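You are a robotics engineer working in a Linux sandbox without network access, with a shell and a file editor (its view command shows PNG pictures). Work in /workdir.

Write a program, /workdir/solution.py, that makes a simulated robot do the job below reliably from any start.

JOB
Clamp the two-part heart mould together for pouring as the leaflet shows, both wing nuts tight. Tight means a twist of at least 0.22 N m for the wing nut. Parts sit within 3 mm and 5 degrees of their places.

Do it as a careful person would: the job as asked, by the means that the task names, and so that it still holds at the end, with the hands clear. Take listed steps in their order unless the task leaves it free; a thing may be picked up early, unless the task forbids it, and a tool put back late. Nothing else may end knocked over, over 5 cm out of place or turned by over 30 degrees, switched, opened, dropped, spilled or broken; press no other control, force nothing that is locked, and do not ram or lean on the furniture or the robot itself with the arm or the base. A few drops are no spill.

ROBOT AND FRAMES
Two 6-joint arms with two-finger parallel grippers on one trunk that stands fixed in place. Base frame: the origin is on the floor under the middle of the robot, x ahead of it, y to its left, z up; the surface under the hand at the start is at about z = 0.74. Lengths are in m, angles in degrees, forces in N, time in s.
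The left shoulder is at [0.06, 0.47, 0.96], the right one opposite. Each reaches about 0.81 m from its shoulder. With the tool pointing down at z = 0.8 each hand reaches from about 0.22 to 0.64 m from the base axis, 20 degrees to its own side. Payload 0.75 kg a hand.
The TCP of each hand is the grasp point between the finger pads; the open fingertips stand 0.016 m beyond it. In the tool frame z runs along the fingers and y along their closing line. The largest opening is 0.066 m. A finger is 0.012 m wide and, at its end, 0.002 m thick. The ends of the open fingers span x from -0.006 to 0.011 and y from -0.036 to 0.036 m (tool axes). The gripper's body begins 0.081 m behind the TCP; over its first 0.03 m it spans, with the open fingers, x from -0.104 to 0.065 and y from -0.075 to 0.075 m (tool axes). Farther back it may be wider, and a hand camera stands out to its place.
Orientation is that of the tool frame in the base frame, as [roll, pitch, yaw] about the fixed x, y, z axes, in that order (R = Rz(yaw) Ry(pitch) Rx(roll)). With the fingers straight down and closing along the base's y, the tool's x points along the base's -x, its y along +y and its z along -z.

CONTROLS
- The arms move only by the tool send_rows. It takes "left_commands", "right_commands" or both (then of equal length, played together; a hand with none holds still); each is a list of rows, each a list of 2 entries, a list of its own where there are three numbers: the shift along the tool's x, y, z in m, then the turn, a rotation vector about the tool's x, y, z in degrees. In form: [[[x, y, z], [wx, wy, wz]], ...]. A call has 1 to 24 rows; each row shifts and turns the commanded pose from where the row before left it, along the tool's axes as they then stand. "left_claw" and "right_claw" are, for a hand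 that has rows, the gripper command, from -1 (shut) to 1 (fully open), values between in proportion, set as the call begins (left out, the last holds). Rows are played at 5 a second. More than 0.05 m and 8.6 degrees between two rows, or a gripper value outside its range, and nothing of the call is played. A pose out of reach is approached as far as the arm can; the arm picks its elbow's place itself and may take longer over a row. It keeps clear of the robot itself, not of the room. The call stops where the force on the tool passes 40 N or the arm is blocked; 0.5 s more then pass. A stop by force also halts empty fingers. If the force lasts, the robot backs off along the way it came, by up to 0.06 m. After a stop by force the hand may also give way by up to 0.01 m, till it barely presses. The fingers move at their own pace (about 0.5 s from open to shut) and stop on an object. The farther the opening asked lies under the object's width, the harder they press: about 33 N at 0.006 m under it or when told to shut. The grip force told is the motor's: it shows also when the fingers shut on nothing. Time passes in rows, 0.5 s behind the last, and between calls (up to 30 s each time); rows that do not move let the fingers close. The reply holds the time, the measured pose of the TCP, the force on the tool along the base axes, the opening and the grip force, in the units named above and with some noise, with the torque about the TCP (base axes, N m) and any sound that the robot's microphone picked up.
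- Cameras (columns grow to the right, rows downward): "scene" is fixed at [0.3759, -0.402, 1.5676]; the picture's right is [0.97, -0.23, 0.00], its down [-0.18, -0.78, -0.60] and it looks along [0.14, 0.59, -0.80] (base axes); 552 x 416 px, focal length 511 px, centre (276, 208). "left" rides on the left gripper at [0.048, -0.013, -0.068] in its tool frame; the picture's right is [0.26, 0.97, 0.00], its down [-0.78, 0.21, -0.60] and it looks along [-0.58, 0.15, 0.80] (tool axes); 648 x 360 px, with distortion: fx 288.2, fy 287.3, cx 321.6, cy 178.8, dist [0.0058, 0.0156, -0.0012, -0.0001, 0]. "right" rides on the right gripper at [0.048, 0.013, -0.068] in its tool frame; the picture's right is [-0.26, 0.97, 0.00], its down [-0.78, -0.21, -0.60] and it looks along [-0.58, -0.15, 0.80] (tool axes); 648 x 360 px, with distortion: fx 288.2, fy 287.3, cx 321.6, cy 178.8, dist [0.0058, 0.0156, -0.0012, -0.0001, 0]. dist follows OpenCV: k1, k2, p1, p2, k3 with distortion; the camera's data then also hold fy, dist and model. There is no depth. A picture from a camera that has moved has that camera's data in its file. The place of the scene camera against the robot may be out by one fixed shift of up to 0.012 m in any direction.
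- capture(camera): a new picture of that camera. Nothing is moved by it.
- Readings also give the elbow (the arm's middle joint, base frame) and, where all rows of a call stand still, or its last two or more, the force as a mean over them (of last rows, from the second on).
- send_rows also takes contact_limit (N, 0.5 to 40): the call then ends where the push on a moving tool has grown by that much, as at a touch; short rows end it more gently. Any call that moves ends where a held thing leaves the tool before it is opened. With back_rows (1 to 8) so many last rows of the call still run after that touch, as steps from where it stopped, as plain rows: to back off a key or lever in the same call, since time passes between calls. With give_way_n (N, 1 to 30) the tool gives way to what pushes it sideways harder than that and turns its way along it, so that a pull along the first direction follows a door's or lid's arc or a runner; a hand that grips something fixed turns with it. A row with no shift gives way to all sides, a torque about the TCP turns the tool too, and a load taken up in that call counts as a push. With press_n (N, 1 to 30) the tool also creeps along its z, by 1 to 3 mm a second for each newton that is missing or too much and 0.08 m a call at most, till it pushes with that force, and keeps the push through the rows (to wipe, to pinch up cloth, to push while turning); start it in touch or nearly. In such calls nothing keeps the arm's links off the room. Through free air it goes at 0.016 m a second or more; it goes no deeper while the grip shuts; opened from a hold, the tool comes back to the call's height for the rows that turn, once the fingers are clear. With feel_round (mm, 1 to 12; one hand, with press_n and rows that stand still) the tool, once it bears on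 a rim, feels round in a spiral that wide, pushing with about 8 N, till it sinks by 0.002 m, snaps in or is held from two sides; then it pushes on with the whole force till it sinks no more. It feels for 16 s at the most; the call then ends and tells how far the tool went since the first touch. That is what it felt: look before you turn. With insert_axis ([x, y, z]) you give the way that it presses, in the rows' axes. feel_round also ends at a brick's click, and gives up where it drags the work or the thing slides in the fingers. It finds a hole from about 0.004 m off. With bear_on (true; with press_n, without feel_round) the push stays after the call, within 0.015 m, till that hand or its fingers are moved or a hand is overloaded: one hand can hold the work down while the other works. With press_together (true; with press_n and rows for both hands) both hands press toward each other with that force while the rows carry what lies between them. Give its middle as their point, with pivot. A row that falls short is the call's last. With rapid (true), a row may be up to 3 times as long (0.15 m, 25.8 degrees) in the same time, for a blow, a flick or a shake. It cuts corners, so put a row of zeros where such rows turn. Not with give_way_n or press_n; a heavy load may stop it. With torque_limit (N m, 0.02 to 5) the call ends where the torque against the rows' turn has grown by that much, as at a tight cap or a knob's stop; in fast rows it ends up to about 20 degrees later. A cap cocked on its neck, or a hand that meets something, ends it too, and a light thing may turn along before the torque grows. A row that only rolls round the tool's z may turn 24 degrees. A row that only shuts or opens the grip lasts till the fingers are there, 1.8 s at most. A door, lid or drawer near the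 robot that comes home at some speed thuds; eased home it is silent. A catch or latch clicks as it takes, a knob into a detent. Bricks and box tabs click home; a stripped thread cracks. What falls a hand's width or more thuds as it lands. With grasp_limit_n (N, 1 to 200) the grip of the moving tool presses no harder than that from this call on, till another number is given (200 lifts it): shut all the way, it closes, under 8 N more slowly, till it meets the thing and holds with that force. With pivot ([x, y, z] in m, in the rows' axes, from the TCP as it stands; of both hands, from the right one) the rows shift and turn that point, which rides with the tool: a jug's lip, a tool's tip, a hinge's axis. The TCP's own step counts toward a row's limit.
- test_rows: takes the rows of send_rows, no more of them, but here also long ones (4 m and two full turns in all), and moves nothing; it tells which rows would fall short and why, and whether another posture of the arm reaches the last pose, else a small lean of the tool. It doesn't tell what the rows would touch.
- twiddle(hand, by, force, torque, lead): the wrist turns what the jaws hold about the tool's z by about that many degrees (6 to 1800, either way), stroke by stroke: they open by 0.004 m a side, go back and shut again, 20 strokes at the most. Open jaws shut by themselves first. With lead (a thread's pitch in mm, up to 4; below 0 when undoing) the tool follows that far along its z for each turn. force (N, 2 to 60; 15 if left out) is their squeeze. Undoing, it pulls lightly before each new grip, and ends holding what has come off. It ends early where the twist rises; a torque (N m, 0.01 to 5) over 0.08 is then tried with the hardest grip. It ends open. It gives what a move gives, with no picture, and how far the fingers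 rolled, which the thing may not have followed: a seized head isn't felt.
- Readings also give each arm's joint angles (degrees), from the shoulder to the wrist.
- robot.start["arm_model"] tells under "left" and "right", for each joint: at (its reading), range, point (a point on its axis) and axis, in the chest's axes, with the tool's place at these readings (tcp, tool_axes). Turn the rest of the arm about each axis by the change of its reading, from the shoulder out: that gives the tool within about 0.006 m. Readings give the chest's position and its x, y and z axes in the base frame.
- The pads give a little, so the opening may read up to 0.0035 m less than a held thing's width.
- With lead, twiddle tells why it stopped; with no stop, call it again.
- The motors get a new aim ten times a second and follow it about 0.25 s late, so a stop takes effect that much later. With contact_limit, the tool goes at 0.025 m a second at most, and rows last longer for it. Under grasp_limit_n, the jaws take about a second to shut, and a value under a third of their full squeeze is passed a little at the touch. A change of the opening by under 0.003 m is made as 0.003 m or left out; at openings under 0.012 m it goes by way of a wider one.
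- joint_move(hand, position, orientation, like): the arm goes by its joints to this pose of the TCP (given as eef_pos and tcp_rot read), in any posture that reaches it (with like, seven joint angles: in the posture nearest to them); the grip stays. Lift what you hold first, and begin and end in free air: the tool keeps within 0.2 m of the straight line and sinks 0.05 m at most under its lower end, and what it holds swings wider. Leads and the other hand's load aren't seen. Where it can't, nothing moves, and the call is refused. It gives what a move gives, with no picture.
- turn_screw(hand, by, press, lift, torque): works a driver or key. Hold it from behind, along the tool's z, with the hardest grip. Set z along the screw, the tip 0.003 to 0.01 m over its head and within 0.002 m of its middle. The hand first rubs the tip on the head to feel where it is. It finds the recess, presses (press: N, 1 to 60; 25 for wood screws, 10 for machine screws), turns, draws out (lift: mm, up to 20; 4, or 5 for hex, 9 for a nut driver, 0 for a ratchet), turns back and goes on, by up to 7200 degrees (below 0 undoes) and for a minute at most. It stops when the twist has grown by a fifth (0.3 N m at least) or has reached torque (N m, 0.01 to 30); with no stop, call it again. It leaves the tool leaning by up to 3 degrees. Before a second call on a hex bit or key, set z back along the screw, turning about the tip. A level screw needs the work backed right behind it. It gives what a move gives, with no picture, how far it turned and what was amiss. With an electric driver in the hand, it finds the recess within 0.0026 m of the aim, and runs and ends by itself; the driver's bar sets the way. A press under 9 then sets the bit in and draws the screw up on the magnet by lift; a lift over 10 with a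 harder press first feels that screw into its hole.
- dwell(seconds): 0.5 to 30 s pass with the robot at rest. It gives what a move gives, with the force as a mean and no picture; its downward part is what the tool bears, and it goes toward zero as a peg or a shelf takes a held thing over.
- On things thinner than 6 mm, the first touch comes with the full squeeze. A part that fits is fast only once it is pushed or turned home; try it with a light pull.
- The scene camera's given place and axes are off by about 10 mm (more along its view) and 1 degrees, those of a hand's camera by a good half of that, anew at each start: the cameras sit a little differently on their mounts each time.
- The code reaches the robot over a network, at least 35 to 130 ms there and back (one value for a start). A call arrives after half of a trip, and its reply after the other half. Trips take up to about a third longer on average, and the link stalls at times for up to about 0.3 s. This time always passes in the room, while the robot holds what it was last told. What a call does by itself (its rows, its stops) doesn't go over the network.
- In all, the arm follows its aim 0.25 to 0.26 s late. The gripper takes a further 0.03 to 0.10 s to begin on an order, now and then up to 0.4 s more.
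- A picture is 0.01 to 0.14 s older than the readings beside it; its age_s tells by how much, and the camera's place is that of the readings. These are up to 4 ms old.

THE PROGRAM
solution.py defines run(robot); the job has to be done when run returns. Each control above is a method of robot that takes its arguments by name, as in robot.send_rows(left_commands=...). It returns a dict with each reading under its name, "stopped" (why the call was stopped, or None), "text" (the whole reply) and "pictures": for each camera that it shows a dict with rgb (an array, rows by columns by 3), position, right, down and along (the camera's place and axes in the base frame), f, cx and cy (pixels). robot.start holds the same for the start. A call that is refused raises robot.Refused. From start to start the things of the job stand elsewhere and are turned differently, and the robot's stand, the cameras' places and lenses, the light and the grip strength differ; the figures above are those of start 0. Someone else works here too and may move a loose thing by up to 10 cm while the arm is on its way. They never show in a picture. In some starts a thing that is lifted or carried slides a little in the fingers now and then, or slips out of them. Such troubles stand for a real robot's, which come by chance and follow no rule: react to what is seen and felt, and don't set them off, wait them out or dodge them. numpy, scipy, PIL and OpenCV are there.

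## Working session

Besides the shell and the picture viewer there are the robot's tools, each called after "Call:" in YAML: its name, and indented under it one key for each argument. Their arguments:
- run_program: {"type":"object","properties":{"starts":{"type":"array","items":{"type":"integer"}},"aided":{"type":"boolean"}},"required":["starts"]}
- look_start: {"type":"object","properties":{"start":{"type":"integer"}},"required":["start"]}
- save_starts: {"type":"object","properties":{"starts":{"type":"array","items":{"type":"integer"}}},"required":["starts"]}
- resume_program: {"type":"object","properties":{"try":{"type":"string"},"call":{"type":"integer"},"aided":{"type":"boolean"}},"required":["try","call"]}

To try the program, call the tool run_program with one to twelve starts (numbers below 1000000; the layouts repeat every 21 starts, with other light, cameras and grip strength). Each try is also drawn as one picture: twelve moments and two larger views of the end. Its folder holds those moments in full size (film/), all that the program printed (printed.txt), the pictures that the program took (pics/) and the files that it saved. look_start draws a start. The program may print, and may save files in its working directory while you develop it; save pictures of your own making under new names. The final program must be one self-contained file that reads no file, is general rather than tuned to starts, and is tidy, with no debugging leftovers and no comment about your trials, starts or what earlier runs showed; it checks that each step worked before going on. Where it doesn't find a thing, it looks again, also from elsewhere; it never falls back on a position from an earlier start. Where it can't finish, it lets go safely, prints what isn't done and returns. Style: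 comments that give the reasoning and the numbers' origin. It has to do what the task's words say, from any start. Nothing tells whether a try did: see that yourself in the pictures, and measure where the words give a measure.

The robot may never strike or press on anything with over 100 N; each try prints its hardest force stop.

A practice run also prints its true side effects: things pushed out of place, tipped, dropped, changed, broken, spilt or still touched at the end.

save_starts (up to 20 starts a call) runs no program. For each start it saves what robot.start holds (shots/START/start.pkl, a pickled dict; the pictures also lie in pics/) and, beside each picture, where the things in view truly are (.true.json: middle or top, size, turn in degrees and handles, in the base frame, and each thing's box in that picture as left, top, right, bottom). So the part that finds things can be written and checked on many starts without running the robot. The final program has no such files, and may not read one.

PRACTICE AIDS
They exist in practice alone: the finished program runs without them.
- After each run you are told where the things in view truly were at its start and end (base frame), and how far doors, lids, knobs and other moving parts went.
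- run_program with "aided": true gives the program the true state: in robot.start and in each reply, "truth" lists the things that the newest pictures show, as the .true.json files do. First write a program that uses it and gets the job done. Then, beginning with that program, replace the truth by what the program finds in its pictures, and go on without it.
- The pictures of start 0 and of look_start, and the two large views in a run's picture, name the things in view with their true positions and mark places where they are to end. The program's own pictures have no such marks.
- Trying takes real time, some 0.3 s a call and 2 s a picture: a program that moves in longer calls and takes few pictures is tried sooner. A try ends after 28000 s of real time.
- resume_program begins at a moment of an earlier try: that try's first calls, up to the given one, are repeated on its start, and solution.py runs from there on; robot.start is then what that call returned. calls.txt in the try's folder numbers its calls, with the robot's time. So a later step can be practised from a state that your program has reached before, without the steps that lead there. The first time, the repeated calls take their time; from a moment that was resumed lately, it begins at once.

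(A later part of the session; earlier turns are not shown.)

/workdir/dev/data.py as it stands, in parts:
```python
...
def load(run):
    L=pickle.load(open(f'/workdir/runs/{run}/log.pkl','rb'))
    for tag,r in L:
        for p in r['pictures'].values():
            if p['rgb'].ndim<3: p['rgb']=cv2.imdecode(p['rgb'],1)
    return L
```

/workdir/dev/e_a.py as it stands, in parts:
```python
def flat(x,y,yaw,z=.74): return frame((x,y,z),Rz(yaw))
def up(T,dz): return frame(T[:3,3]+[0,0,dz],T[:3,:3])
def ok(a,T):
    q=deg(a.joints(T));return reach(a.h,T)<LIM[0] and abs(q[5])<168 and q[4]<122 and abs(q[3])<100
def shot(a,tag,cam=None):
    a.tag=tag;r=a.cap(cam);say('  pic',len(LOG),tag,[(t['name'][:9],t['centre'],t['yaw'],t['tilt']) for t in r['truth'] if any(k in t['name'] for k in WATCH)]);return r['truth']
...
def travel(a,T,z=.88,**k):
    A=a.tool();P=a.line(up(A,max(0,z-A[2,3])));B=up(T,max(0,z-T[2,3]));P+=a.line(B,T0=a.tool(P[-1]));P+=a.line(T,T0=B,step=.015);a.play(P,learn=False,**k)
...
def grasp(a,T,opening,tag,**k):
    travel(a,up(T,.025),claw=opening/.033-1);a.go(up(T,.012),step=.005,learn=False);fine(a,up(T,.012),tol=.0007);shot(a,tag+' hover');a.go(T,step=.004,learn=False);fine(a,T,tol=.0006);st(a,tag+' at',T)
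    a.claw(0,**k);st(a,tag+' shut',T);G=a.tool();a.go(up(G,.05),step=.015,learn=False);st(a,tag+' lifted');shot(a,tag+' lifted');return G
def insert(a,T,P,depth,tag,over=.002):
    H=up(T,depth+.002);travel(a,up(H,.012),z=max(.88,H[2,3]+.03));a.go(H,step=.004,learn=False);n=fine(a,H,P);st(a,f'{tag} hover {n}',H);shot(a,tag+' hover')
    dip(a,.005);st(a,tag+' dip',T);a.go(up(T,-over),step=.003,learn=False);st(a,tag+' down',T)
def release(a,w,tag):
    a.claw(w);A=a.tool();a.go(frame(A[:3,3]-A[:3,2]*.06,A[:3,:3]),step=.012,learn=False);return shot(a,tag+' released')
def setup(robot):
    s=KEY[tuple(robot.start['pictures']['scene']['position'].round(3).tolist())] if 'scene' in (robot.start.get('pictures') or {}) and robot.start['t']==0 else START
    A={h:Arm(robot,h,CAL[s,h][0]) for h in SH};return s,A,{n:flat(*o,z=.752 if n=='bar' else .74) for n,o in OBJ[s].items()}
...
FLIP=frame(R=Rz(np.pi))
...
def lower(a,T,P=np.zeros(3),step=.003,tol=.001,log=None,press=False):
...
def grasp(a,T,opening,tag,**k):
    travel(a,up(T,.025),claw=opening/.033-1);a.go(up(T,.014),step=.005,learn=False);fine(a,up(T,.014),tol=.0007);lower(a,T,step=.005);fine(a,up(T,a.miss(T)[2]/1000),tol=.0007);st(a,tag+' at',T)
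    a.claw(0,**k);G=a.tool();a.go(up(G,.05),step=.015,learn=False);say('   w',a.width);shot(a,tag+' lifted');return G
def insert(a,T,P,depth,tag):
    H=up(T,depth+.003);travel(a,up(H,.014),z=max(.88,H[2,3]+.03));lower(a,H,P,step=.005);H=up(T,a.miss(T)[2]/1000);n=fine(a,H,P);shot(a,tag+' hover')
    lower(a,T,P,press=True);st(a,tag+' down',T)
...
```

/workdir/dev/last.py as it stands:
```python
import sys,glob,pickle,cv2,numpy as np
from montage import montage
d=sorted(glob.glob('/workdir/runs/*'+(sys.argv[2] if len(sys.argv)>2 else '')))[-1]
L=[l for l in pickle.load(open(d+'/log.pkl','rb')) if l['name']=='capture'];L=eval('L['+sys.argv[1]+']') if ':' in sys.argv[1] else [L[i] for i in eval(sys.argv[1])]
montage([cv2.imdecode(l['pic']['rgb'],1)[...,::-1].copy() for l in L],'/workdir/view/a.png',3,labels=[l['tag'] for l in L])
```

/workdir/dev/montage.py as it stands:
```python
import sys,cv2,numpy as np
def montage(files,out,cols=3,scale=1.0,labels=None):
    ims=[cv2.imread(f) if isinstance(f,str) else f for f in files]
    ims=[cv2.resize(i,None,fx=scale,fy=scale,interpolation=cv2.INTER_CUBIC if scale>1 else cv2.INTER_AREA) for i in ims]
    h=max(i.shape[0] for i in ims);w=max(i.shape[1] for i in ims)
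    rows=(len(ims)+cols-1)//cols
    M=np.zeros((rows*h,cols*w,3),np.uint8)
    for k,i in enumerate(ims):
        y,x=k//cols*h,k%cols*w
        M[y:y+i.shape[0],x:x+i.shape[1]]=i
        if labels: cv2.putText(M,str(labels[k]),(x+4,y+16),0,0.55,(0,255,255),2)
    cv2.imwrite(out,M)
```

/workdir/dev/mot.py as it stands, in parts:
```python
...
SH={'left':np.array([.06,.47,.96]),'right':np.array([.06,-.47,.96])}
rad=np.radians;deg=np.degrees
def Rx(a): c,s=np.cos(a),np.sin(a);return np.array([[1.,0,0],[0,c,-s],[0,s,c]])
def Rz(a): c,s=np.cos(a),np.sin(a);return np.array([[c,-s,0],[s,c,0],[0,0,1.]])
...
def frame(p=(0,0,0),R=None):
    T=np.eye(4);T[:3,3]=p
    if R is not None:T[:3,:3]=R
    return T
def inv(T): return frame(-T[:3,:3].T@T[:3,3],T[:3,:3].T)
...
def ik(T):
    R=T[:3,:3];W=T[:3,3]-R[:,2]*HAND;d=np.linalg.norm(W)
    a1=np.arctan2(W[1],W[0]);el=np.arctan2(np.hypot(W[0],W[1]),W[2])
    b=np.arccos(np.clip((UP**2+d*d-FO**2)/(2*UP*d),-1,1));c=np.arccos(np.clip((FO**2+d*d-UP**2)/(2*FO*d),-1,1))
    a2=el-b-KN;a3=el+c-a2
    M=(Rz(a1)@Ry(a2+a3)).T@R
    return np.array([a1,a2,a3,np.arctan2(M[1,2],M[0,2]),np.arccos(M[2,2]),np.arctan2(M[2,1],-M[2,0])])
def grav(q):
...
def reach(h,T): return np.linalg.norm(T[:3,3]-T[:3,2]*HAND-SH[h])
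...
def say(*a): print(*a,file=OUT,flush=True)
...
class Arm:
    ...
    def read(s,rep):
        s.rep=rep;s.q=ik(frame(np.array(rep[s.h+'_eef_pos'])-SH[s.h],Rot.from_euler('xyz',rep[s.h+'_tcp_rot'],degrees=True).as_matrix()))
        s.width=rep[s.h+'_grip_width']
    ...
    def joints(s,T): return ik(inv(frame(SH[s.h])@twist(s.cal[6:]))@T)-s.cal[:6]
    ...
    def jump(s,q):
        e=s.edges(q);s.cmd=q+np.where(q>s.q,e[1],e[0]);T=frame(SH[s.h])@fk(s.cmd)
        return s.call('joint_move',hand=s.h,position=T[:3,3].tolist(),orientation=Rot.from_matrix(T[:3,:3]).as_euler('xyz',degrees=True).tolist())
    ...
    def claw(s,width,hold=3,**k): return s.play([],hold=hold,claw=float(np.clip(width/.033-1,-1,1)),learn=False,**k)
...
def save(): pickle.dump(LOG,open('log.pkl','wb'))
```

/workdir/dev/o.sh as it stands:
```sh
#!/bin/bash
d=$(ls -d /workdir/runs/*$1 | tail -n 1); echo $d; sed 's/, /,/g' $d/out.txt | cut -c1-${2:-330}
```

Call:
resume_program:
  try: "019_start6"
  call: 289
  aided: true

```text
start 6: the program ran to its end; ended at 414 s after 19 calls; force stops 0; side effects: hm nut1 is still touched; picture: runs/020_start6/film.png
truly, at the start (base frame, m): clamp base middle [0.408, -0.009, 0.774], turned -117.0 degrees; pink mould half middle [0.388, 0.301, 0.75], turned 177.0 degrees; core pin middle [0.572, -0.135, 0.765], turned -91.0 degrees; core pin middle [0.572, -0.175, 0.765], turned -91.0 degrees; blue mould half middle [0.528, 0.208, 0.749], turned 13.0 degrees; clamp bar middle [0.585, 0.039, 0.756], turned -60.0 degrees; pouring funnel middle [0.651, -0.238, 0.765], turned -10.0 degrees; wing nut middle [0.466, -0.212, 0.748], turned 143.0 degrees; wing nut middle [0.441, -0.268, 0.748], turned 30.0 degrees; parts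 block middle [0.572, -0.18, 0.75], turned -91.0 degrees; clamp bar rest middle [0.585, 0.039, 0.746], turned -60.0 degrees
truly, at the end (base frame, m): clamp base middle [0.408, -0.009, 0.774], turned -117.0 degrees; blue mould half middle [0.407, -0.008, 0.781], turned -116.0 degrees; clamp bar middle [0.407, -0.01, 0.805], turned -117.0 degrees; pouring funnel middle [0.651, -0.238, 0.765], turned -10.0 degrees; wing nut middle [0.466, -0.212, 0.748], turned 143.0 degrees; wing nut middle [0.372, -0.078, 0.807], turned -75.0 degrees; parts block middle [0.569, -0.182, 0.75], turned -90.0 degrees; clamp bar rest middle [0.584, 0.039, 0.746], turned -60.0 degrees; cottage ridge beam middle [0.514, 0.41, 0.746], turned -90.0 degrees; cottage roof slab middle [0.514, 0.483, 0.754], turned 90.0 degrees; cottage roof slab middle [0.514, 0.562, 0.754], turned -90.0 degrees; heart mould leaflet middle [0.812, 0.012, 0.873], turned -89.0 degrees
```

```bash
cd /workdir/dev; ./o.sh; python3 last.py '-6:'
```

```text
/workdir/runs/020_start6
mid t 376.5 miss [-0.71 -0.49  0.79 -0.13 -0.05  0.02] w 0.0557 gf 0.2 F [-1.7,-1.7,0.9] M [-0.11,0.15,-0.02]  []
back t 379.8 miss [  -0.1     0.31    1.49    0.14   -0.73 -137.27] w 0.0557 gf 0.1 F [-1.2,-2.9,0.7] M [-0.17,0.03,0.02]  []
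0 turned 222.0 t 383.2 miss [ 0.57 -1.26  1.91 -0.02  0.14  0.52] w 0.0229 gf 0.3 F [-3.8,-4.8,-0.5] M [0.0,-0.1,0.06]  []
  pic 5 t [('clamp bas',[0.408,-0.009,0.774],-117.0,0),('wing nut',[0.466,-0.212,0.748],143.0,90),('wing nut',[0.372,-0.078,0.809],-71.0,0)]
back t 386.7 miss [   1.5     0.61    2.47    0.39   -0.62 -137.76] w 0.0557 gf 0.1 F [-3.4,-2.7,0.2] M [0.15,0.0,-0.05]  []
1 turned 221.7 t 390.1 miss [ 0.99 -0.18  2.68  0.08 -0.12  0.62] w 0.0229 gf 0.5 F [-0.6,-0.4,0.2] M [-0.21,0.13,0.05]  []
  pic 8 t [('clamp bas',[0.408,-0.009,0.774],-117.0,0),('wing nut',[0.466,-0.212,0.748],143.0,90),('wing nut',[0.372,-0.078,0.808],105.0,0)]
back t 393.5 miss [   1.31    1.21    2.47    0.39   -0.61 -137.46] w 0.056 gf 0.0 F [-1.7,-2.1,0.9] M [0.09,-0.13,0.02]  []
2 turned 222.3 t 396.9 miss [ 0.48  0.01  2.09 -0.11 -0.04  0.33] w 0.0229 gf 0.4 F [-1.6,-1.9,-0.1] M [0.0,0.04,-0.03]  []
  pic 11 t [('clamp bas',[0.408,-0.009,0.774],-117.0,0),('wing nut',[0.466,-0.212,0.748],143.0,90),('wing nut',[0.372,-0.078,0.808],-72.0,0)]
back t 400.4 miss [   0.9     0.81    2.28    0.27   -0.72 -137.16] w 0.056 gf 0.1 F [0.4,1.8,-0.3] M [-0.17,0.09,-0.01]  []
3 turned 222.5 t 403.8 miss [ 1.18 -0.58  1.69 -0.02 -0.08  0.32] w 0.0229 gf 0.2 F [0.3,0.6,0.9] M [-0.14,0.19,-0.03]  []
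  pic 14 t [('clamp bas',[0.408,-0.009,0.774],-117.0,0),('wing nut',[0.466,-0.212,0.748],143.0,90),('wing nut',[0.372,-0.078,0.807],106.0,0)]
back t 407.2 miss [   0.69   -0.18    1.99   -0.     -0.86 -137.56] w 0.056 gf 0.0 F [-1.6,-1.9,0.9] M [-0.17,0.09,0.03]  []
4 turned 222.0 t 410.7 miss [ 1.49 -0.59  1.38  0.08 -0.12  0.42] w 0.0232 gf 0.2 F [-5.8,-7.7,0.1] M [0.06,-0.11,0.06]  []
  pic 17 t [('clamp bas',[0.408,-0.009,0.774],-117.0,0),('wing nut',[0.466,-0.212,0.748],143.0,90),('wing nut',[0.372,-0.078,0.807],-75.0,0)]
dwell 164.6 t 412.4 miss [ 1.29 -0.09  1.68  0.07 -0.12  0.32] w 0.0232 gf 0.5 F [-4.8,-6.6,-0.3] M [0.12,-0.15,0.07]  []
dwell 164.6 t 413.9 miss [ 1.2   0.21  1.88  0.17 -0.16  0.32] w 0.0232 gf 0.1 F [-5.8,-7.2,-0.1] M [0.12,-0.15,0.08]  []
```

View /workdir/runs/020_start6/film.png

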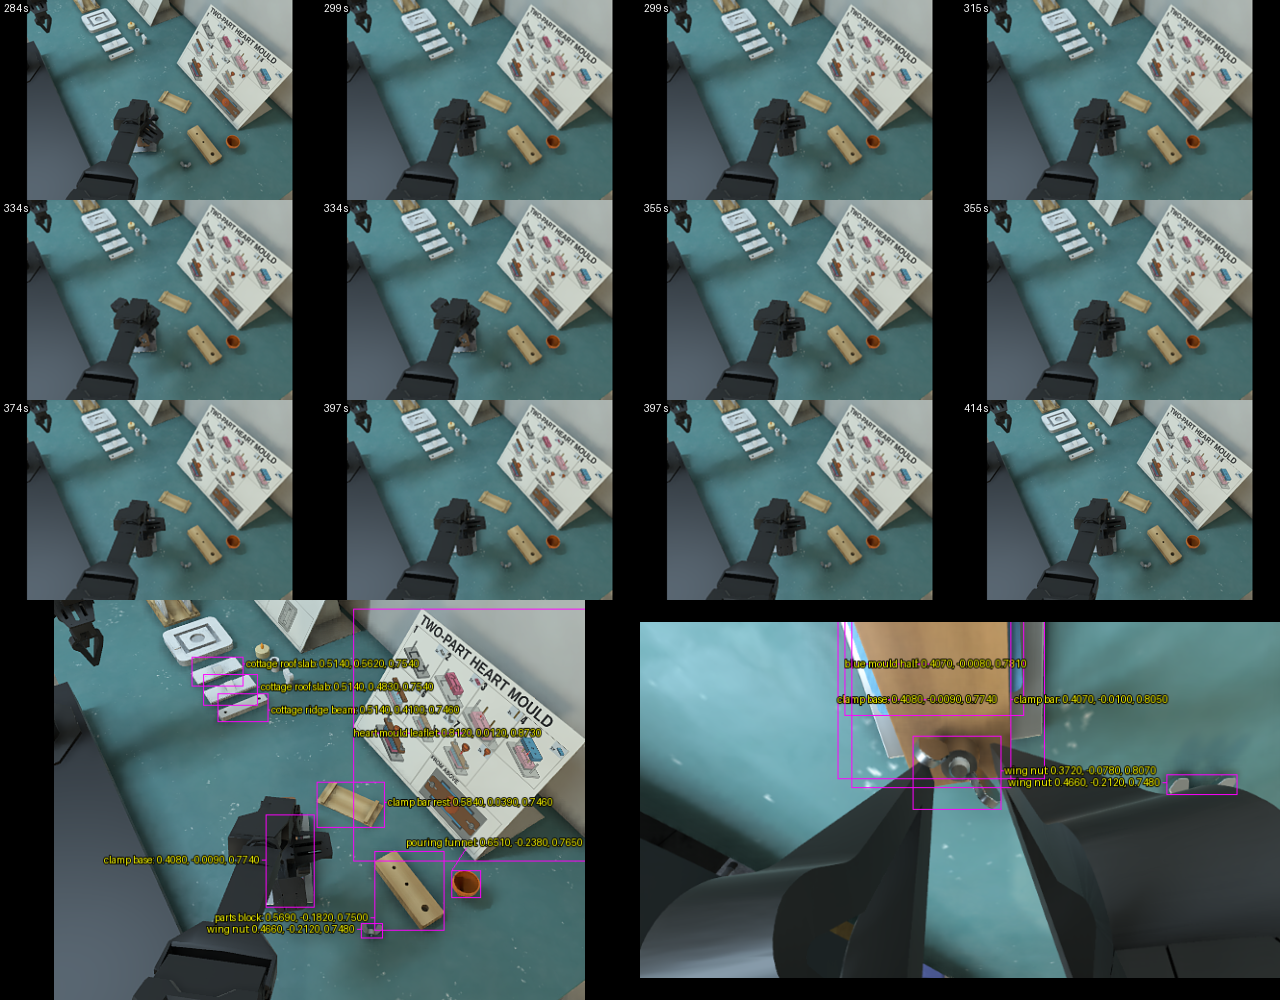

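```bash
cd /workdir/dev
cat > e_a6.py <<'EOF'
WATCH=['nut','base'];START=6
def lying(t): return flat(*t['centre'][:2],rad(t['yaw']),.7485)@frame((0,.0105,0),Rx(np.pi/2))
def nutg(th,flip):
    th=rad(th);b=np.array([0,np.cos(th),np.sin(th)]);x=np.array([0,np.sin(th),-np.cos(th)])*(1-2*flip);R=np.c_[x,np.cross(-b,x),-b]
    return frame(np.array([0,0,.015])+b*.011-x*.003,R)
def run(robot):
    try:
        s,A,O=setup(robot);a=A['right'];B=O['base'];a.cmd=a.q.copy();a.claw(.056);a.jump(a.q+[0,-.1,-.05,0,0,0])
        N=lying(dict(centre=(.466,-.212),yaw=143));M=lying(dict(centre=(.42,-.24),yaw=-55))
        G=min((nutg(0,f) for f in (0,1)),key=lambda G:max(abs(a.joints(N@G)[5]),abs(a.joints(M@G)[5])))
        grasp(a,N@G,.054,'nut');travel(a,up(M@G,.012));lower(a,M@G,step=.005);tr=release(a,.056,'relay')
        t=[t for t in tr if t['name']=='wing nut' and t['centre'][2]<.76][0];say(t);N=lying(t);G=nutg(40,1);say(deg(a.joints(N@G)))
        Tg=grasp(a,N@G,.054,'nut2');H=inv(Tg)@N;H[1,3]=0;say(H[:3,3]*1000,inv(G)[:3,3]*1000)
        S=B@frame((-.078,0,.069-.004));S=min((S@frame(R=Rz(rad(y))) for y in range(0,360,5)),key=lambda S:np.abs(a.joints(S@inv(H))[3])+10*(not ok(a,S@inv(H)))+10*((S@inv(H))[:3,2]@(S[:3,3]-SH['right'])<0))
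        say(deg(a.joints(S@inv(H))));insert(a,S@inv(H),H[:3,3],.004,'stud');shot(a,'on stud');shot(a,'on stud','scene')
        release(a,.056,'nut2')
    finally: save()
EOF
cat mot.py cal.py e_a.py e_a6.py > ../solution.py
```

```text
(no output)
```

Call:
resume_program:
  try: "019_start6"
  call: 289
  aided: true

```text
start 6: the program ran to its end; ended at 448 s after 55 calls; force stops 0; side effects: none; picture: runs/021_start6/film.png
truly, at the start (base frame, m): clamp base middle [0.408, -0.009, 0.774], turned -117.0 degrees; pink mould half middle [0.388, 0.301, 0.75], turned 177.0 degrees; core pin middle [0.572, -0.135, 0.765], turned -91.0 degrees; core pin middle [0.572, -0.175, 0.765], turned -91.0 degrees; blue mould half middle [0.528, 0.208, 0.749], turned 13.0 degrees; clamp bar middle [0.585, 0.039, 0.756], turned -60.0 degrees; pouring funnel middle [0.651, -0.238, 0.765], turned -10.0 degrees; wing nut middle [0.466, -0.212, 0.748], turned 143.0 degrees; wing nut middle [0.441, -0.268, 0.748], turned 30.0 degrees; parts block middle [0.572, -0.18, 0.75], turned -91.0 degrees; clamp bar rest middle [0.585, 0.039, 0.746], turned -60.0 degrees
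truly, at the end (base frame, m): clamp base middle [0.408, -0.009, 0.774], turned -117.0 degrees; pink mould half middle [0.408, -0.008, 0.762], turned -117.0 degrees; blue mould half middle [0.407, -0.008, 0.781], turned -116.0 degrees; clamp bar middle [0.408, -0.008, 0.794], turned -117.0 degrees; pouring funnel middle [0.651, -0.238, 0.765], turned -10.0 degrees; wing nut middle [0.512, 0.096, 0.751], turned -143.0 degrees; wing nut middle [0.372, -0.078, 0.81], turned 114.0 degrees; clamp bar rest middle [0.584, 0.039, 0.746], turned -60.0 degrees; parts block middle [0.569, -0.182, 0.75], turned -90.0 degrees; cottage ridge beam middle [0.514, 0.41, 0.746], turned -90.0 degrees; cottage roof slab middle [0.514, 0.483, 0.754], turned 90.0 degrees; heart mould leaflet middle [0.812, 0.012, 0.873], turned -89.0 degrees; cottage roof slab middle [0.514, 0.562, 0.754], turned -90.0 degrees
```

```bash
cd /workdir/dev; ./o.sh '' 420; python3 last.py '-8:'
```

```text
/workdir/runs/021_start6
   lower [(-0.0,-0.7,6.3),(0.2,-0.1,0.3)]
nut at t 385.2 miss [ 0.21 -0.14  0.26  0.1  -0.19  0.02] w 0.0557 gf 0.2 F [-6.7,-3.8,3.4] M [-0.09,0.09,0.03]  []
   w 0.0374
  pic 12 nut lifted [('clamp bas',[0.408,-0.009,0.774],-117.0,0),('wing nut',[0.465,-0.212,0.797],143.0,90)]
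   lower [(-0.8,0.5,4.9),(0.3,-0.2,0.5)]
  pic 19 relay released [('clamp bas',[0.408,-0.009,0.774],-117.0,0),('wing nut',[0.424,-0.241,0.748],-55.0,90)]
{'name': 'wing nut','centre': [0.424,-0.241,0.748],'size': [0.039,0.017,0.021],'yaw': -55.0,'tilt': 90,'foot_top_z': [0.734,0.762]}
[  31.91   28.31  133.12  172.24   20.58 -176.34]
   lower [(0.1,-0.4,9.1),(0.1,0.1,5.6),(0.4,-0.6,1.8),(0.8,-0.0,-0.0)]
nut2 at t 420.5 miss [-0.5  -0.35  0.07  0.17  0.06  0.49] w 0.0557 gf 0.1 F [5.3,2.2,-6.2] M [-0.12,0.14,0.06]  []
   w 0.0026
  pic 37 nut2 lifted [('clamp bas',[0.408,-0.009,0.774],-117.0,0),('wing nut',[0.438,-0.226,0.803],-139.0,33)]
[-6.77  0.   22.76] [-8.49  0.   20.64]
[ 54.01  43.62  83.88  43.72   2.76 132.25]
   lower [(2.0,2.1,18.6),(2.4,1.6,18.3),(3.0,1.2,18.3)]
  pic 47 stud hover [('clamp bas',[0.408,-0.009,0.774],-117.0,0),('wing nut',[0.443,0.054,0.821],69.0,58)]
   lower [(0.6,0.4,25.8),(1.0,0.7,25.7),(1.9,0.9,25.7)]
stud down t 443.9 miss [ 1.68  0.8  25.52  0.55 -0.3  -0.37] w 0.0026 gf 33.0 F [-3.2,-3.8,5.8] M [-0.07,0.2,0.06]  []
  pic 51 on stud [('clamp bas',[0.408,-0.009,0.774],-117.0,0),('wing nut',[0.444,0.055,0.821],68.0,57)]
  pic 52 on stud [('clamp bas',[0.408,-0.009,0.774],-117.0,0),('wing nut',[0.444,0.055,0.821],68.0,57),('wing nut',[0.372,-0.078,0.81],114.0,0)]
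  pic 55 nut2 released [('clamp bas',[0.408,-0.009,0.774],-117.0,0),('wing nut',[0.512,0.096,0.751],-143.0,180),('wing nut',[0.372,-0.078,0.81],114.0,0)]
```

View /workdir/view/a.png

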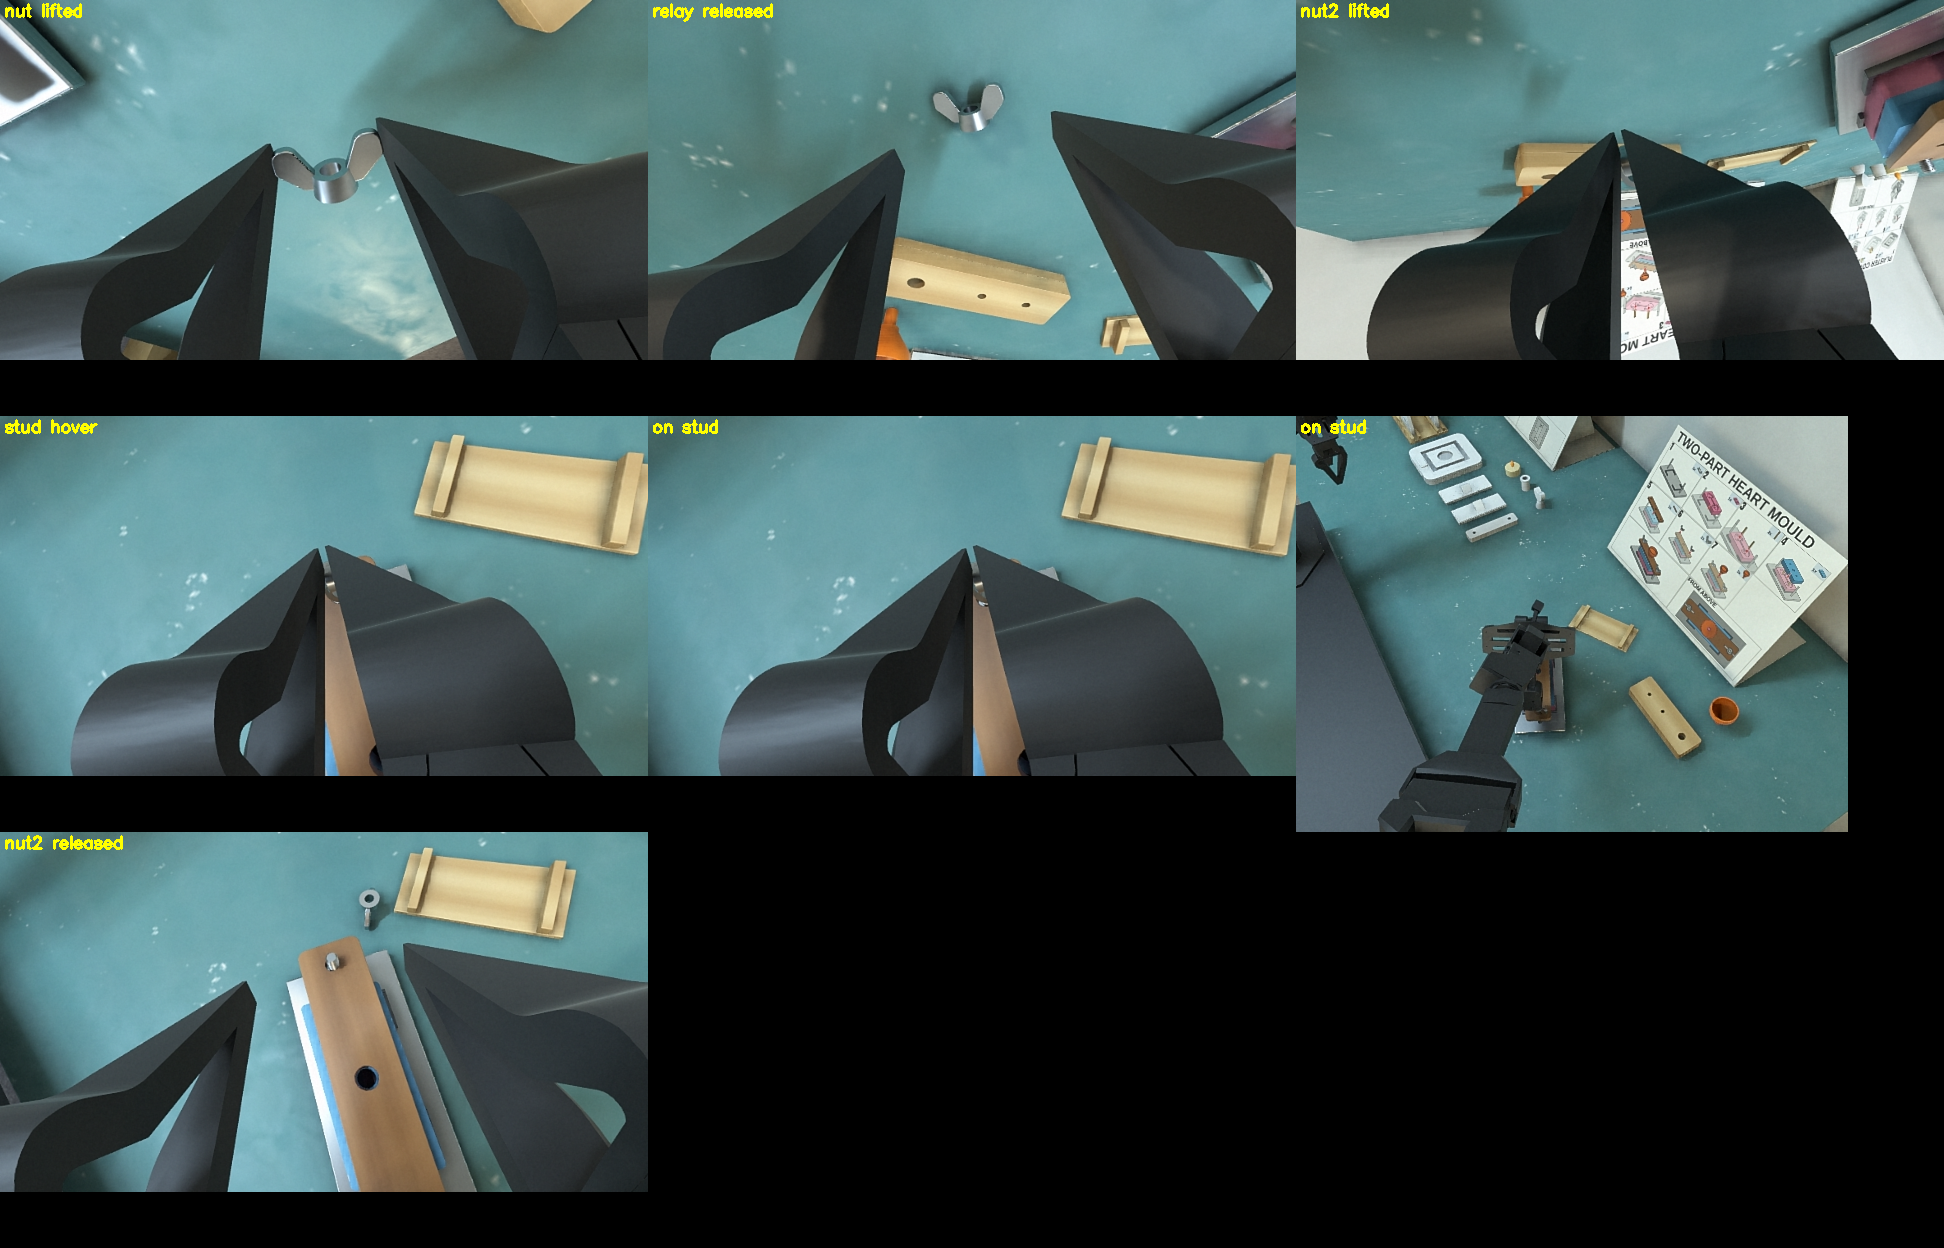

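```bash
cd /workdir/dev; python3 - <<'EOF'
import pickle,numpy as np
L=pickle.load(open('/workdir/runs/021_start6/log.pkl','rb'))
for l in L[18:50:2]:
    if 'rep' in l: print(l['rep']['right_joint angles'],np.degrees(l['q']).round(1))
s=pickle.load(open('/workdir/shots/0/start.pkl','rb'))
print(s['arm_model']['right'])
EOF
python3 - <<'EOF'
s=open('/workdir/dev/mot.py').read()
s=s.replace("    return np.array([a1,a2,a3,np.arctan2(M[1,2],M[0,2]),np.arccos(M[2,2]),np.arctan2(M[2,1],-M[2,0])])","    g=1 if M[0,2]>0 else -1\n    return np.array([a1,a2,a3,np.arctan2(g*M[1,2],g*M[0,2]),g*np.arccos(M[2,2]),np.arctan2(g*M[2,1],-g*M[2,0])])")
open('/workdir/dev/mot.py','w').write(s)
EOF
```

```text
[31.7, 23.2, 0.0, 133.7, 169.4, 16.4, -173.5] [  31.7   23.2  133.8  169.4   16.5 -173.5]
[31.7, 25.6, 0.0, 133.4, 170.5, 18.1, -174.8] [  31.7   25.5  133.5  170.4   18.2 -174.7]
[31.7, 27.3, 0.0, 133.2, 171.0, 19.7, -175.4] [  31.8   27.2  133.3  171.    19.7 -175.4]
[31.8, 28.4, 0.0, 132.8, 171.9, 20.3, -176.0] [  31.8   28.4  132.9  172.    20.4 -176.1]
[31.5, 28.5, 0.0, 132.8, 169.9, 20.7, -175.1] [  31.5   28.5  132.9  170.    20.7 -175.2]
[31.5, 28.5, 0.0, 132.7, 169.7, 20.3, -175.2] [  31.5   28.5  132.8  169.9   20.4 -175.4]
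[31.6, 28.4, 0.0, 132.8, 170.5, 20.4, -175.4] [  31.6   28.3  132.9  170.6   20.6 -175.4]
[31.7, 27.9, 0.0, 133.2, 170.5, 20.3, -175.3] [  31.7   27.8  133.3  170.5   20.4 -175.3]
[54.0, 37.7, 0.0, 82.6, 12.7, 9.0, 163.2] [ 54.   37.6  82.7  12.7   9.  163.3]
[54.0, 41.1, 0.0, 83.5, 27.7, 4.2, 148.3] [ 54.   41.1  83.6  27.5   4.3 148.6]
[54.0, 41.2, 0.0, 83.5, 24.4, 4.1, 151.3] [ 54.   41.   83.6  23.3   4.2 152.4]
[53.8, 40.7, 0.0, 83.7, 25.9, 5.4, 151.9] [ 53.8  40.7  83.8  25.2   5.4 152.6]
[54.0, 40.9, 0.0, 83.7, 26.3, 4.8, 149.4] [ 54.   40.8  83.8  26.5   4.8 149.3]
{'at': [52.28, 17.88, 0.0, 78.18, 0.0, 84.85, 52.02], 'range': [[-175.0, 175.0], [-104.0, 70.0], [0.0, 0.0], [2.0, 178.0], [-175.0, 175.0], [-105.0, 126.0], [-175.0, 175.0]], 'point': [[0.06, -0.47, -0.048], [0.06, -0.47, 0.0], [0.06, -0.47, 0.0], [0.151, -0.3523, 0.2672], [0.2727, -0.195, 0.2461], [0.3335, -0.1164, 0.2356], [0.3325, -0.1177, 0.1309]], 'axis': [[0.0, 0.0, 1.0], [-0.791, 0.6118, 0.0], [0.0, 0.0, 0.0], [-0.791, 0.6118, 0.0], [0.6084, 0.7866, -0.1055], [-0.791, 0.6118, 0.0], [-0.0096, -0.0125, -0.9999]], 'slides': [False, False, False, False, False, False, False], 'tcp': [0.3317, -0.1188, 0.0359], 'tool_axes': [[-1.0, -0.0037, 0.0088], [-0.0038, 0.9999, -0.0124], [-0.0088, -0.0125, -0.9999]]}
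```

```bash
cd /workdir/dev
cat > e_a6.py <<'EOF'
WATCH=['nut','base'];START=6
def lying(t): return flat(*t['centre'][:2],rad(t['yaw']),.7485)@frame((0,.0105,0),Rx(np.pi/2))
def nutg(th,flip):
    th=rad(th);b=np.array([0,np.cos(th),np.sin(th)]);x=np.array([0,np.sin(th),-np.cos(th)])*(1-2*flip);R=np.c_[x,np.cross(-b,x),-b]
    return frame(np.array([0,0,.015])+b*.011-x*.003,R)
def low(tr): return [t for t in tr if t['name']=='wing nut' and t['centre'][2]<.76][0]
def run(robot):
    try:
        s,A,O=setup(robot);a=A['right'];B=O['base'];a.cmd=a.q.copy();a.claw(.056);a.jump(a.q+[0,-.1,-.05,0,0,0])
        N=lying(dict(centre=(.466,-.212),yaw=143));M=lying(dict(centre=(.44,-.26),yaw=30))
        G=min((nutg(0,f) for f in (0,1)),key=lambda G:max(abs(a.joints(N@G)[5]),abs(a.joints(M@G)[5])))
        grasp(a,N@G,.054,'nut');travel(a,up(M@G,.012));lower(a,M@G,step=.005);N=lying(low(release(a,.056,'relay')))
        G=nutg(35,0);grasp(a,N@G,.054,'nut2')
        U=min((flat(.42,-.24,rad(y),.7425)@frame(R=Rx(rad(15))) for y in range(0,360,10)),key=lambda U:abs(abs(a.joints(U@G)[4])-1)+abs(a.joints(U@G)[5])*.3+10*(not ok(a,U@G)))
        say(deg(a.joints(U@G)));travel(a,up(U@G,.012));lower(a,U@G,step=.005);t=low(release(a,.056,'nut'));N=flat(*t['centre'][:2],rad(t['yaw']))
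        N,G=min(((N@f,nutg(65,fl)) for f in (np.eye(4),FLIP) for fl in (0,1)),key=lambda c:10*(not ok(a,c[0]@c[1]))+10*(c[1][2,0]<0)+abs(a.joints(c[0]@c[1])[5]))
        Tg=grasp(a,N@G,.054,'nut3');H=inv(Tg)@N;H[1,3]=0;say(H[:3,3]*1000,inv(G)[:3,3]*1000)
        S=B@frame((-.078,0,.069-.004));S=min((S@frame(R=Rz(rad(y))) for y in range(0,360,5)),key=lambda S:reach('right',S@inv(H)))
        say(deg(a.joints(S@inv(H))),reach('right',S@inv(H)));insert(a,S@inv(H),H[:3,3],.004,'stud');shot(a,'on stud')
        release(a,.056,'nut2')
    finally: save()
EOF
cat mot.py cal.py e_a.py e_a6.py > ../solution.py
```

```text
(no output)
```

Call:
resume_program:
  try: "019_start6"
  call: 289
  aided: true

```text
start 6: the program ran to its end; ended at 514 s after 107 calls; force stops 0; side effects: none; picture: runs/022_start6/film.png
truly, at the start (base frame, m): clamp base middle [0.408, -0.009, 0.774], turned -117.0 degrees; pink mould half middle [0.388, 0.301, 0.75], turned 177.0 degrees; core pin middle [0.572, -0.135, 0.765], turned -91.0 degrees; core pin middle [0.572, -0.175, 0.765], turned -91.0 degrees; blue mould half middle [0.528, 0.208, 0.749], turned 13.0 degrees; clamp bar middle [0.585, 0.039, 0.756], turned -60.0 degrees; pouring funnel middle [0.651, -0.238, 0.765], turned -10.0 degrees; wing nut middle [0.466, -0.212, 0.748], turned 143.0 degrees; wing nut middle [0.441, -0.268, 0.748], turned 30.0 degrees; parts block middle [0.572, -0.18, 0.75], turned -91.0 degrees; clamp bar rest middle [0.585, 0.039, 0.746], turned -60.0 degrees
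truly, at the end (base frame, m): clamp base middle [0.408, -0.009, 0.774], turned -117.0 degrees; pouring funnel middle [0.651, -0.238, 0.765], turned -10.0 degrees; cottage ridge beam middle [0.514, 0.41, 0.746], turned -90.0 degrees; cottage roof slab middle [0.514, 0.483, 0.754], turned 90.0 degrees; cottage roof slab middle [0.514, 0.562, 0.754], turned -90.0 degrees
```

Call:
save_starts:
  starts: [21,22,23,24,25,26,27,28,29,30,31,32,33,34,35,36,37,38,39,40]

```text
shots/21: start.pkl, pics/000_scene.true.json, pics/000_right.true.json, pics/000_left.true.json
shots/22: start.pkl, pics/000_scene.true.json, pics/000_right.true.json, pics/000_left.true.json
shots/23: start.pkl, pics/000_scene.true.json, pics/000_right.true.json, pics/000_left.true.json
shots/24: start.pkl, pics/000_scene.true.json, pics/000_right.true.json, pics/000_left.true.json
shots/25: start.pkl, pics/000_scene.true.json, pics/000_right.true.json, pics/000_left.true.json
shots/26: start.pkl, pics/000_scene.true.json, pics/000_right.true.json, pics/000_left.true.json
shots/27: start.pkl, pics/000_scene.true.json, pics/000_right.true.json, pics/000_left.true.json
shots/28: start.pkl, pics/000_scene.true.json, pics/000_right.true.json, pics/000_left.true.json
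shots/29: start.pkl, pics/000_scene.true.json, pics/000_right.true.json, pics/000_left.true.json
shots/30: start.pkl, pics/000_scene.true.json, pics/000_right.true.json, pics/000_left.true.json
shots/31: start.pkl, pics/000_scene.true.json, pics/000_right.true.json, pics/000_left.true.json
shots/32: start.pkl, pics/000_scene.true.json, pics/000_right.true.json, pics/000_left.true.json
shots/33: start.pkl, pics/000_scene.true.json, pics/000_right.true.json, pics/000_left.true.json
shots/34: start.pkl, pics/000_scene.true.json, pics/000_right.true.json, pics/000_left.true.json
shots/35: start.pkl, pics/000_scene.true.json, pics/000_right.true.json, pics/000_left.true.json
shots/36: start.pkl, pics/000_scene.true.json, pics/000_right.true.json, pics/000_left.true.json
shots/37: start.pkl, pics/000_scene.true.json, pics/000_right.true.json, pics/000_left.true.json
shots/38: start.pkl, pics/000_scene.true.json, pics/000_right.true.json, pics/000_left.true.json
shots/39: start.pkl, pics/000_scene.true.json, pics/000_right.true.json, pics/000_left.true.json
shots/40: start.pkl, pics/000_scene.true.json, pics/000_right.true.json, pics/000_left.true.json
```

```bash
cd /workdir/dev; ./o.sh '' 420; python3 last.py '-6:'; python3 - <<'EOF'
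import json
for s in (0,5,12):
  for k in (s,s+21):
    t=json.load(open(f'/workdir/shots/{k}/pics/000_scene.true.json'));c=json.load(open(f'/workdir/shots/{k}/pics/000_scene.json'))
    t=t if isinstance(t,list) else t.get('things',t)
    print(k,c['position'],[(x['name'][:6],x['centre'][:2],x['yaw']) for x in t if x['name'][:5] in('clamp','wing ')])
EOF
```

```text
/workdir/runs/022_start6
   lower [(0.9,-0.1,10.0),(0.4,0.6,3.9),(0.4,0.2,-2.6)]
nut at t 393.8 miss [ 0.43  0.23 -2.56  0.12 -0.32  0.03] w 0.0557 gf 0.1 F [-0.2,0.4,2.7] M [0.0,0.05,-0.04]  []
   w 0.0374
  pic 17 nut lifted [('clamp bas',[0.408,-0.009,0.774],-117.0,0),('wing nut',[0.464,-0.213,0.797],143.0,90)]
   lower [(2.4,-0.0,6.4),(2.0,0.1,0.7)]
  pic 24 relay released [('clamp bas',[0.408,-0.009,0.774],-117.0,0),('wing nut',[0.444,-0.263,0.747],26.0,118)]
   lower [(-0.3,1.0,5.2),(0.1,1.2,0.3)]
nut2 at t 420.7 miss [-0.13 -0.18 -0.43  0.16  0.15  0.53] w 0.0554 gf 0.0 F [0.3,0.3,2.0] M [-0.02,0.19,0.13]  []
   w 0.0374
  pic 37 nut2 lifted [('clamp bas',[0.408,-0.009,0.774],-117.0,0),('wing nut',[0.443,-0.262,0.796],26.0,117)]
[ 34.76  26.97 132.19   6.85 -20.32  -4.04]
   lower [(-0.3,-0.9,97.9),(-1.2,-1.4,97.0),(-1.8,-1.9,96.4),(-0.8,-1.7,96.9),(-1.6,-1.7,95.6),(-1.6,-1.7,95.6),(-0.8,-1.5,96.1),(-1.3,-1.7,94.7),(-1.3,-1.4,94.7),(-4.9,4.5,94.7),(-5.6,4.3,93.7),(-5.5,4.3,93.6),(-5.4,4.3,93.1),(-5.3,4.4,91.8),(-5.8,4.9,91.8),(-6.0,5.7,91.6),(-6.0,5.6,91.2)]
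  pic 59 nut released [('clamp bas',[0.408,-0.009,0.774],-117.0,0),('wing nut',[0.32,-0.371,0.748],-118.0,90),('wing nut',[0.372,-0.078,0.81],114.0,0)]
   lower [(24.2,100.0,174.3),(23.8,99.2,174.3),(23.4,98.1,173.9)]
nut3 at t 482.1 miss [ -5.25  78.8  200.55  10.57 -54.84  44.11] w 0.0554 gf 0.0 F [4.7,3.2,-1.2] M [0.09,-0.09,-0.08]  []
   w 0.0
  pic 85 nut3 lifted [('clamp bas',[0.408,-0.009,0.774],-117.0,0),('wing nut',[0.32,-0.371,0.748],-118.0,90)]
[127.02   0.   164.16] [-3.34  0.   24.59]
[ 54.97  45.69  34.73 -17.81  72.38  57.77] 0.5943592756894983
   lower [(-212.7,-31.3,146.0),(-211.4,-33.0,145.8),(-211.0,-31.1,146.3)]
  pic 100 stud hover [('clamp bas',[0.408,-0.009,0.774],-117.0,0),('wing nut',[0.32,-0.371,0.748],-118.0,90)]
   lower [(-206.1,-63.5,190.4),(-204.6,-65.5,190.1),(-204.1,-63.5,190.7)]
stud down t 508.6 miss [-192.94  -62.1   188.74   11.68   -9.62   59.57] w 0.0 gf 24.3 F [3.3,4.9,3.4] M [-0.17,0.11,0.04]  []
  pic 104 on stud [('clamp bas',[0.408,-0.009,0.774],-117.0,0),('wing nut',[0.32,-0.371,0.748],-118.0,90)]
  pic 107 nut2 released [('clamp bas',[0.408,-0.009,0.774],-117.0,0),('wing nut',[0.32,-0.371,0.748],-118.0,90)]
0 [0.3759, -0.402, 1.5676] [('clamp ', [0.487, 0.135], -87.0), ('clamp ', [0.589, 0.068], -93.0), ('wing n', [0.352, -0.028], -154.0), ('wing n', [0.645, -0.176], 172.0), ('clamp ', [0.589, 0.068], -93.0)]
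21 [0.2479, -0.8195, 1.6213] [('clamp ', [0.487, 0.135], -87.0), ('clamp ', [0.589, 0.068], -93.0), ('wing n', [0.352, -0.028], -154.0), ('wing n', [0.645, -0.176], 172.0), ('clamp ', [0.589, 0.068], -93.0)]
5 [0.1464, 0.9239, 1.709] [('clamp ', [0.404, 0.005], 32.0), ('clamp ', [0.594, 0.045], -93.0), ('wing n', [0.635, -0.105], 95.0), ('wing n', [0.57, -0.324], 21.0), ('clamp ', [0.594, 0.045], -93.0)]
26 [0.3022, 0.7389, 1.4032] [('clamp ', [0.404, 0.005], 32.0), ('clamp ', [0.594, 0.045], -93.0), ('wing n', [0.635, -0.105], 95.0), ('wing n', [0.571, -0.324], 21.0), ('clamp ', [0.594, 0.045], -93.0)]
12 [0.0253, -1.2468, 1.7764] [('clamp ', [0.444, 0.001], -10.0), ('clamp ', [0.623, -0.04], -89.0), ('wing n', [0.28, -0.255], -139.0), ('wing n', [0.558, -0.146], 2.0), ('clamp ', [0.623, -0.04], -89.0)]
33 [0.2065, -0.9755, 1.5207] [('clamp ', [0.444, 0.001], -10.0), ('clamp ', [0.623, -0.04], -89.0), ('wing n', [0.28, -0.255], -139.0), ('wing n', [0.558, -0.146], 2.0), ('clamp ', [0.623, -0.04], -89.0)]
```

```bash
cd /workdir/dev; python3 - <<'EOF'
import pickle,numpy as np
L=pickle.load(open('/workdir/runs/022_start6/log.pkl','rb'))
for i,l in list(enumerate(L))[33:46]:
    if 'rep' in l: print(i,l['rep']['t'],l['rep']['right_joint angles'],np.degrees(l['cmd']).round(1),l['rep']['stopped'],[x for x in l['rep']['text'].split('\n') if not x.startswith(('t:','left_','right_','chest','left j','right j'))])
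EOF
grep -n STOP ../runs/022_start6/out.txt
```

```text
33 420.7 [12.5, 42.6, 0.0, 95.3, 39.0, 58.4, 49.4] [12.4 42.  95.1 39.  58.3 49.6] None []
34 422.1 [12.5, 42.6, 0.0, 95.3, 39.0, 58.4, 49.7] [12.4 42.  95.1 39.  58.3 49.6] None []
35 423.7 [12.5, 36.3, 0.0, 96.1, 37.5, 63.1, 54.1] [12.4 34.1 96.  37.3 63.5 54.3] None []
37 429.2 [37.3, 7.6, 0.0, 126.0, -38.6, 14.8, 56.7] [ 37.1   6.  126.1 -38.9  14.7  56.4] None []
38 430.8 [34.5, 8.4, 0.0, 130.9, -50.7, 1.6, 52.7] [ 34.6  24.4 131.9   7.7 -18.8  -5. ] None ["right hand out of reach, approached as far as the arm can: row 5 (row 5: the arm can't take that pose from this posture; short by 0.011 m and 2.0 degrees)"]
39 431.8 [34.5, 8.5, 0.0, 130.9, -55.3, 2.0, 57.7] [ 34.9   9.2 131.7  68.9  -4.3 -66.6] None ["right hand out of reach, approached as far as the arm can: row 1 (row 1: the arm can't take that pose from this posture; short by 0.038 m and 5.0 degrees)"]
40 432.5 [34.5, 8.5, 0.0, 131.2, -58.1, 1.9, 60.3] [ 34.9   9.4 131.8  68.9  -4.3 -66.6] None []
41 433.5 [34.6, 8.5, 0.0, 131.2, -61.3, 2.1, 63.8] [ 34.9   9.4 131.8  63.6  -4.4 -61.2] None []
42 434.3 [34.7, 8.5, 0.0, 131.3, -68.5, 2.1, 71.2] [ 34.9   9.6 131.9  63.6  -4.4 -61.2] None []
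43 435.1 [34.8, 8.7, 0.0, 131.4, -71.9, 2.2, 74.5] [ 34.9   9.8 132.   63.6  -4.4 -61.2] None []
44 435.9 [34.8, 8.7, 0.0, 131.4, -72.8, 2.2, 75.2] [ 34.6   9.7 131.8  58.7  -4.6 -56.3] None []
45 436.9 [34.9, 8.7, 0.0, 131.4, -79.8, 2.2, 82.7] [ 34.6   9.9 131.9  58.7  -4.6 -56.3] None []
```

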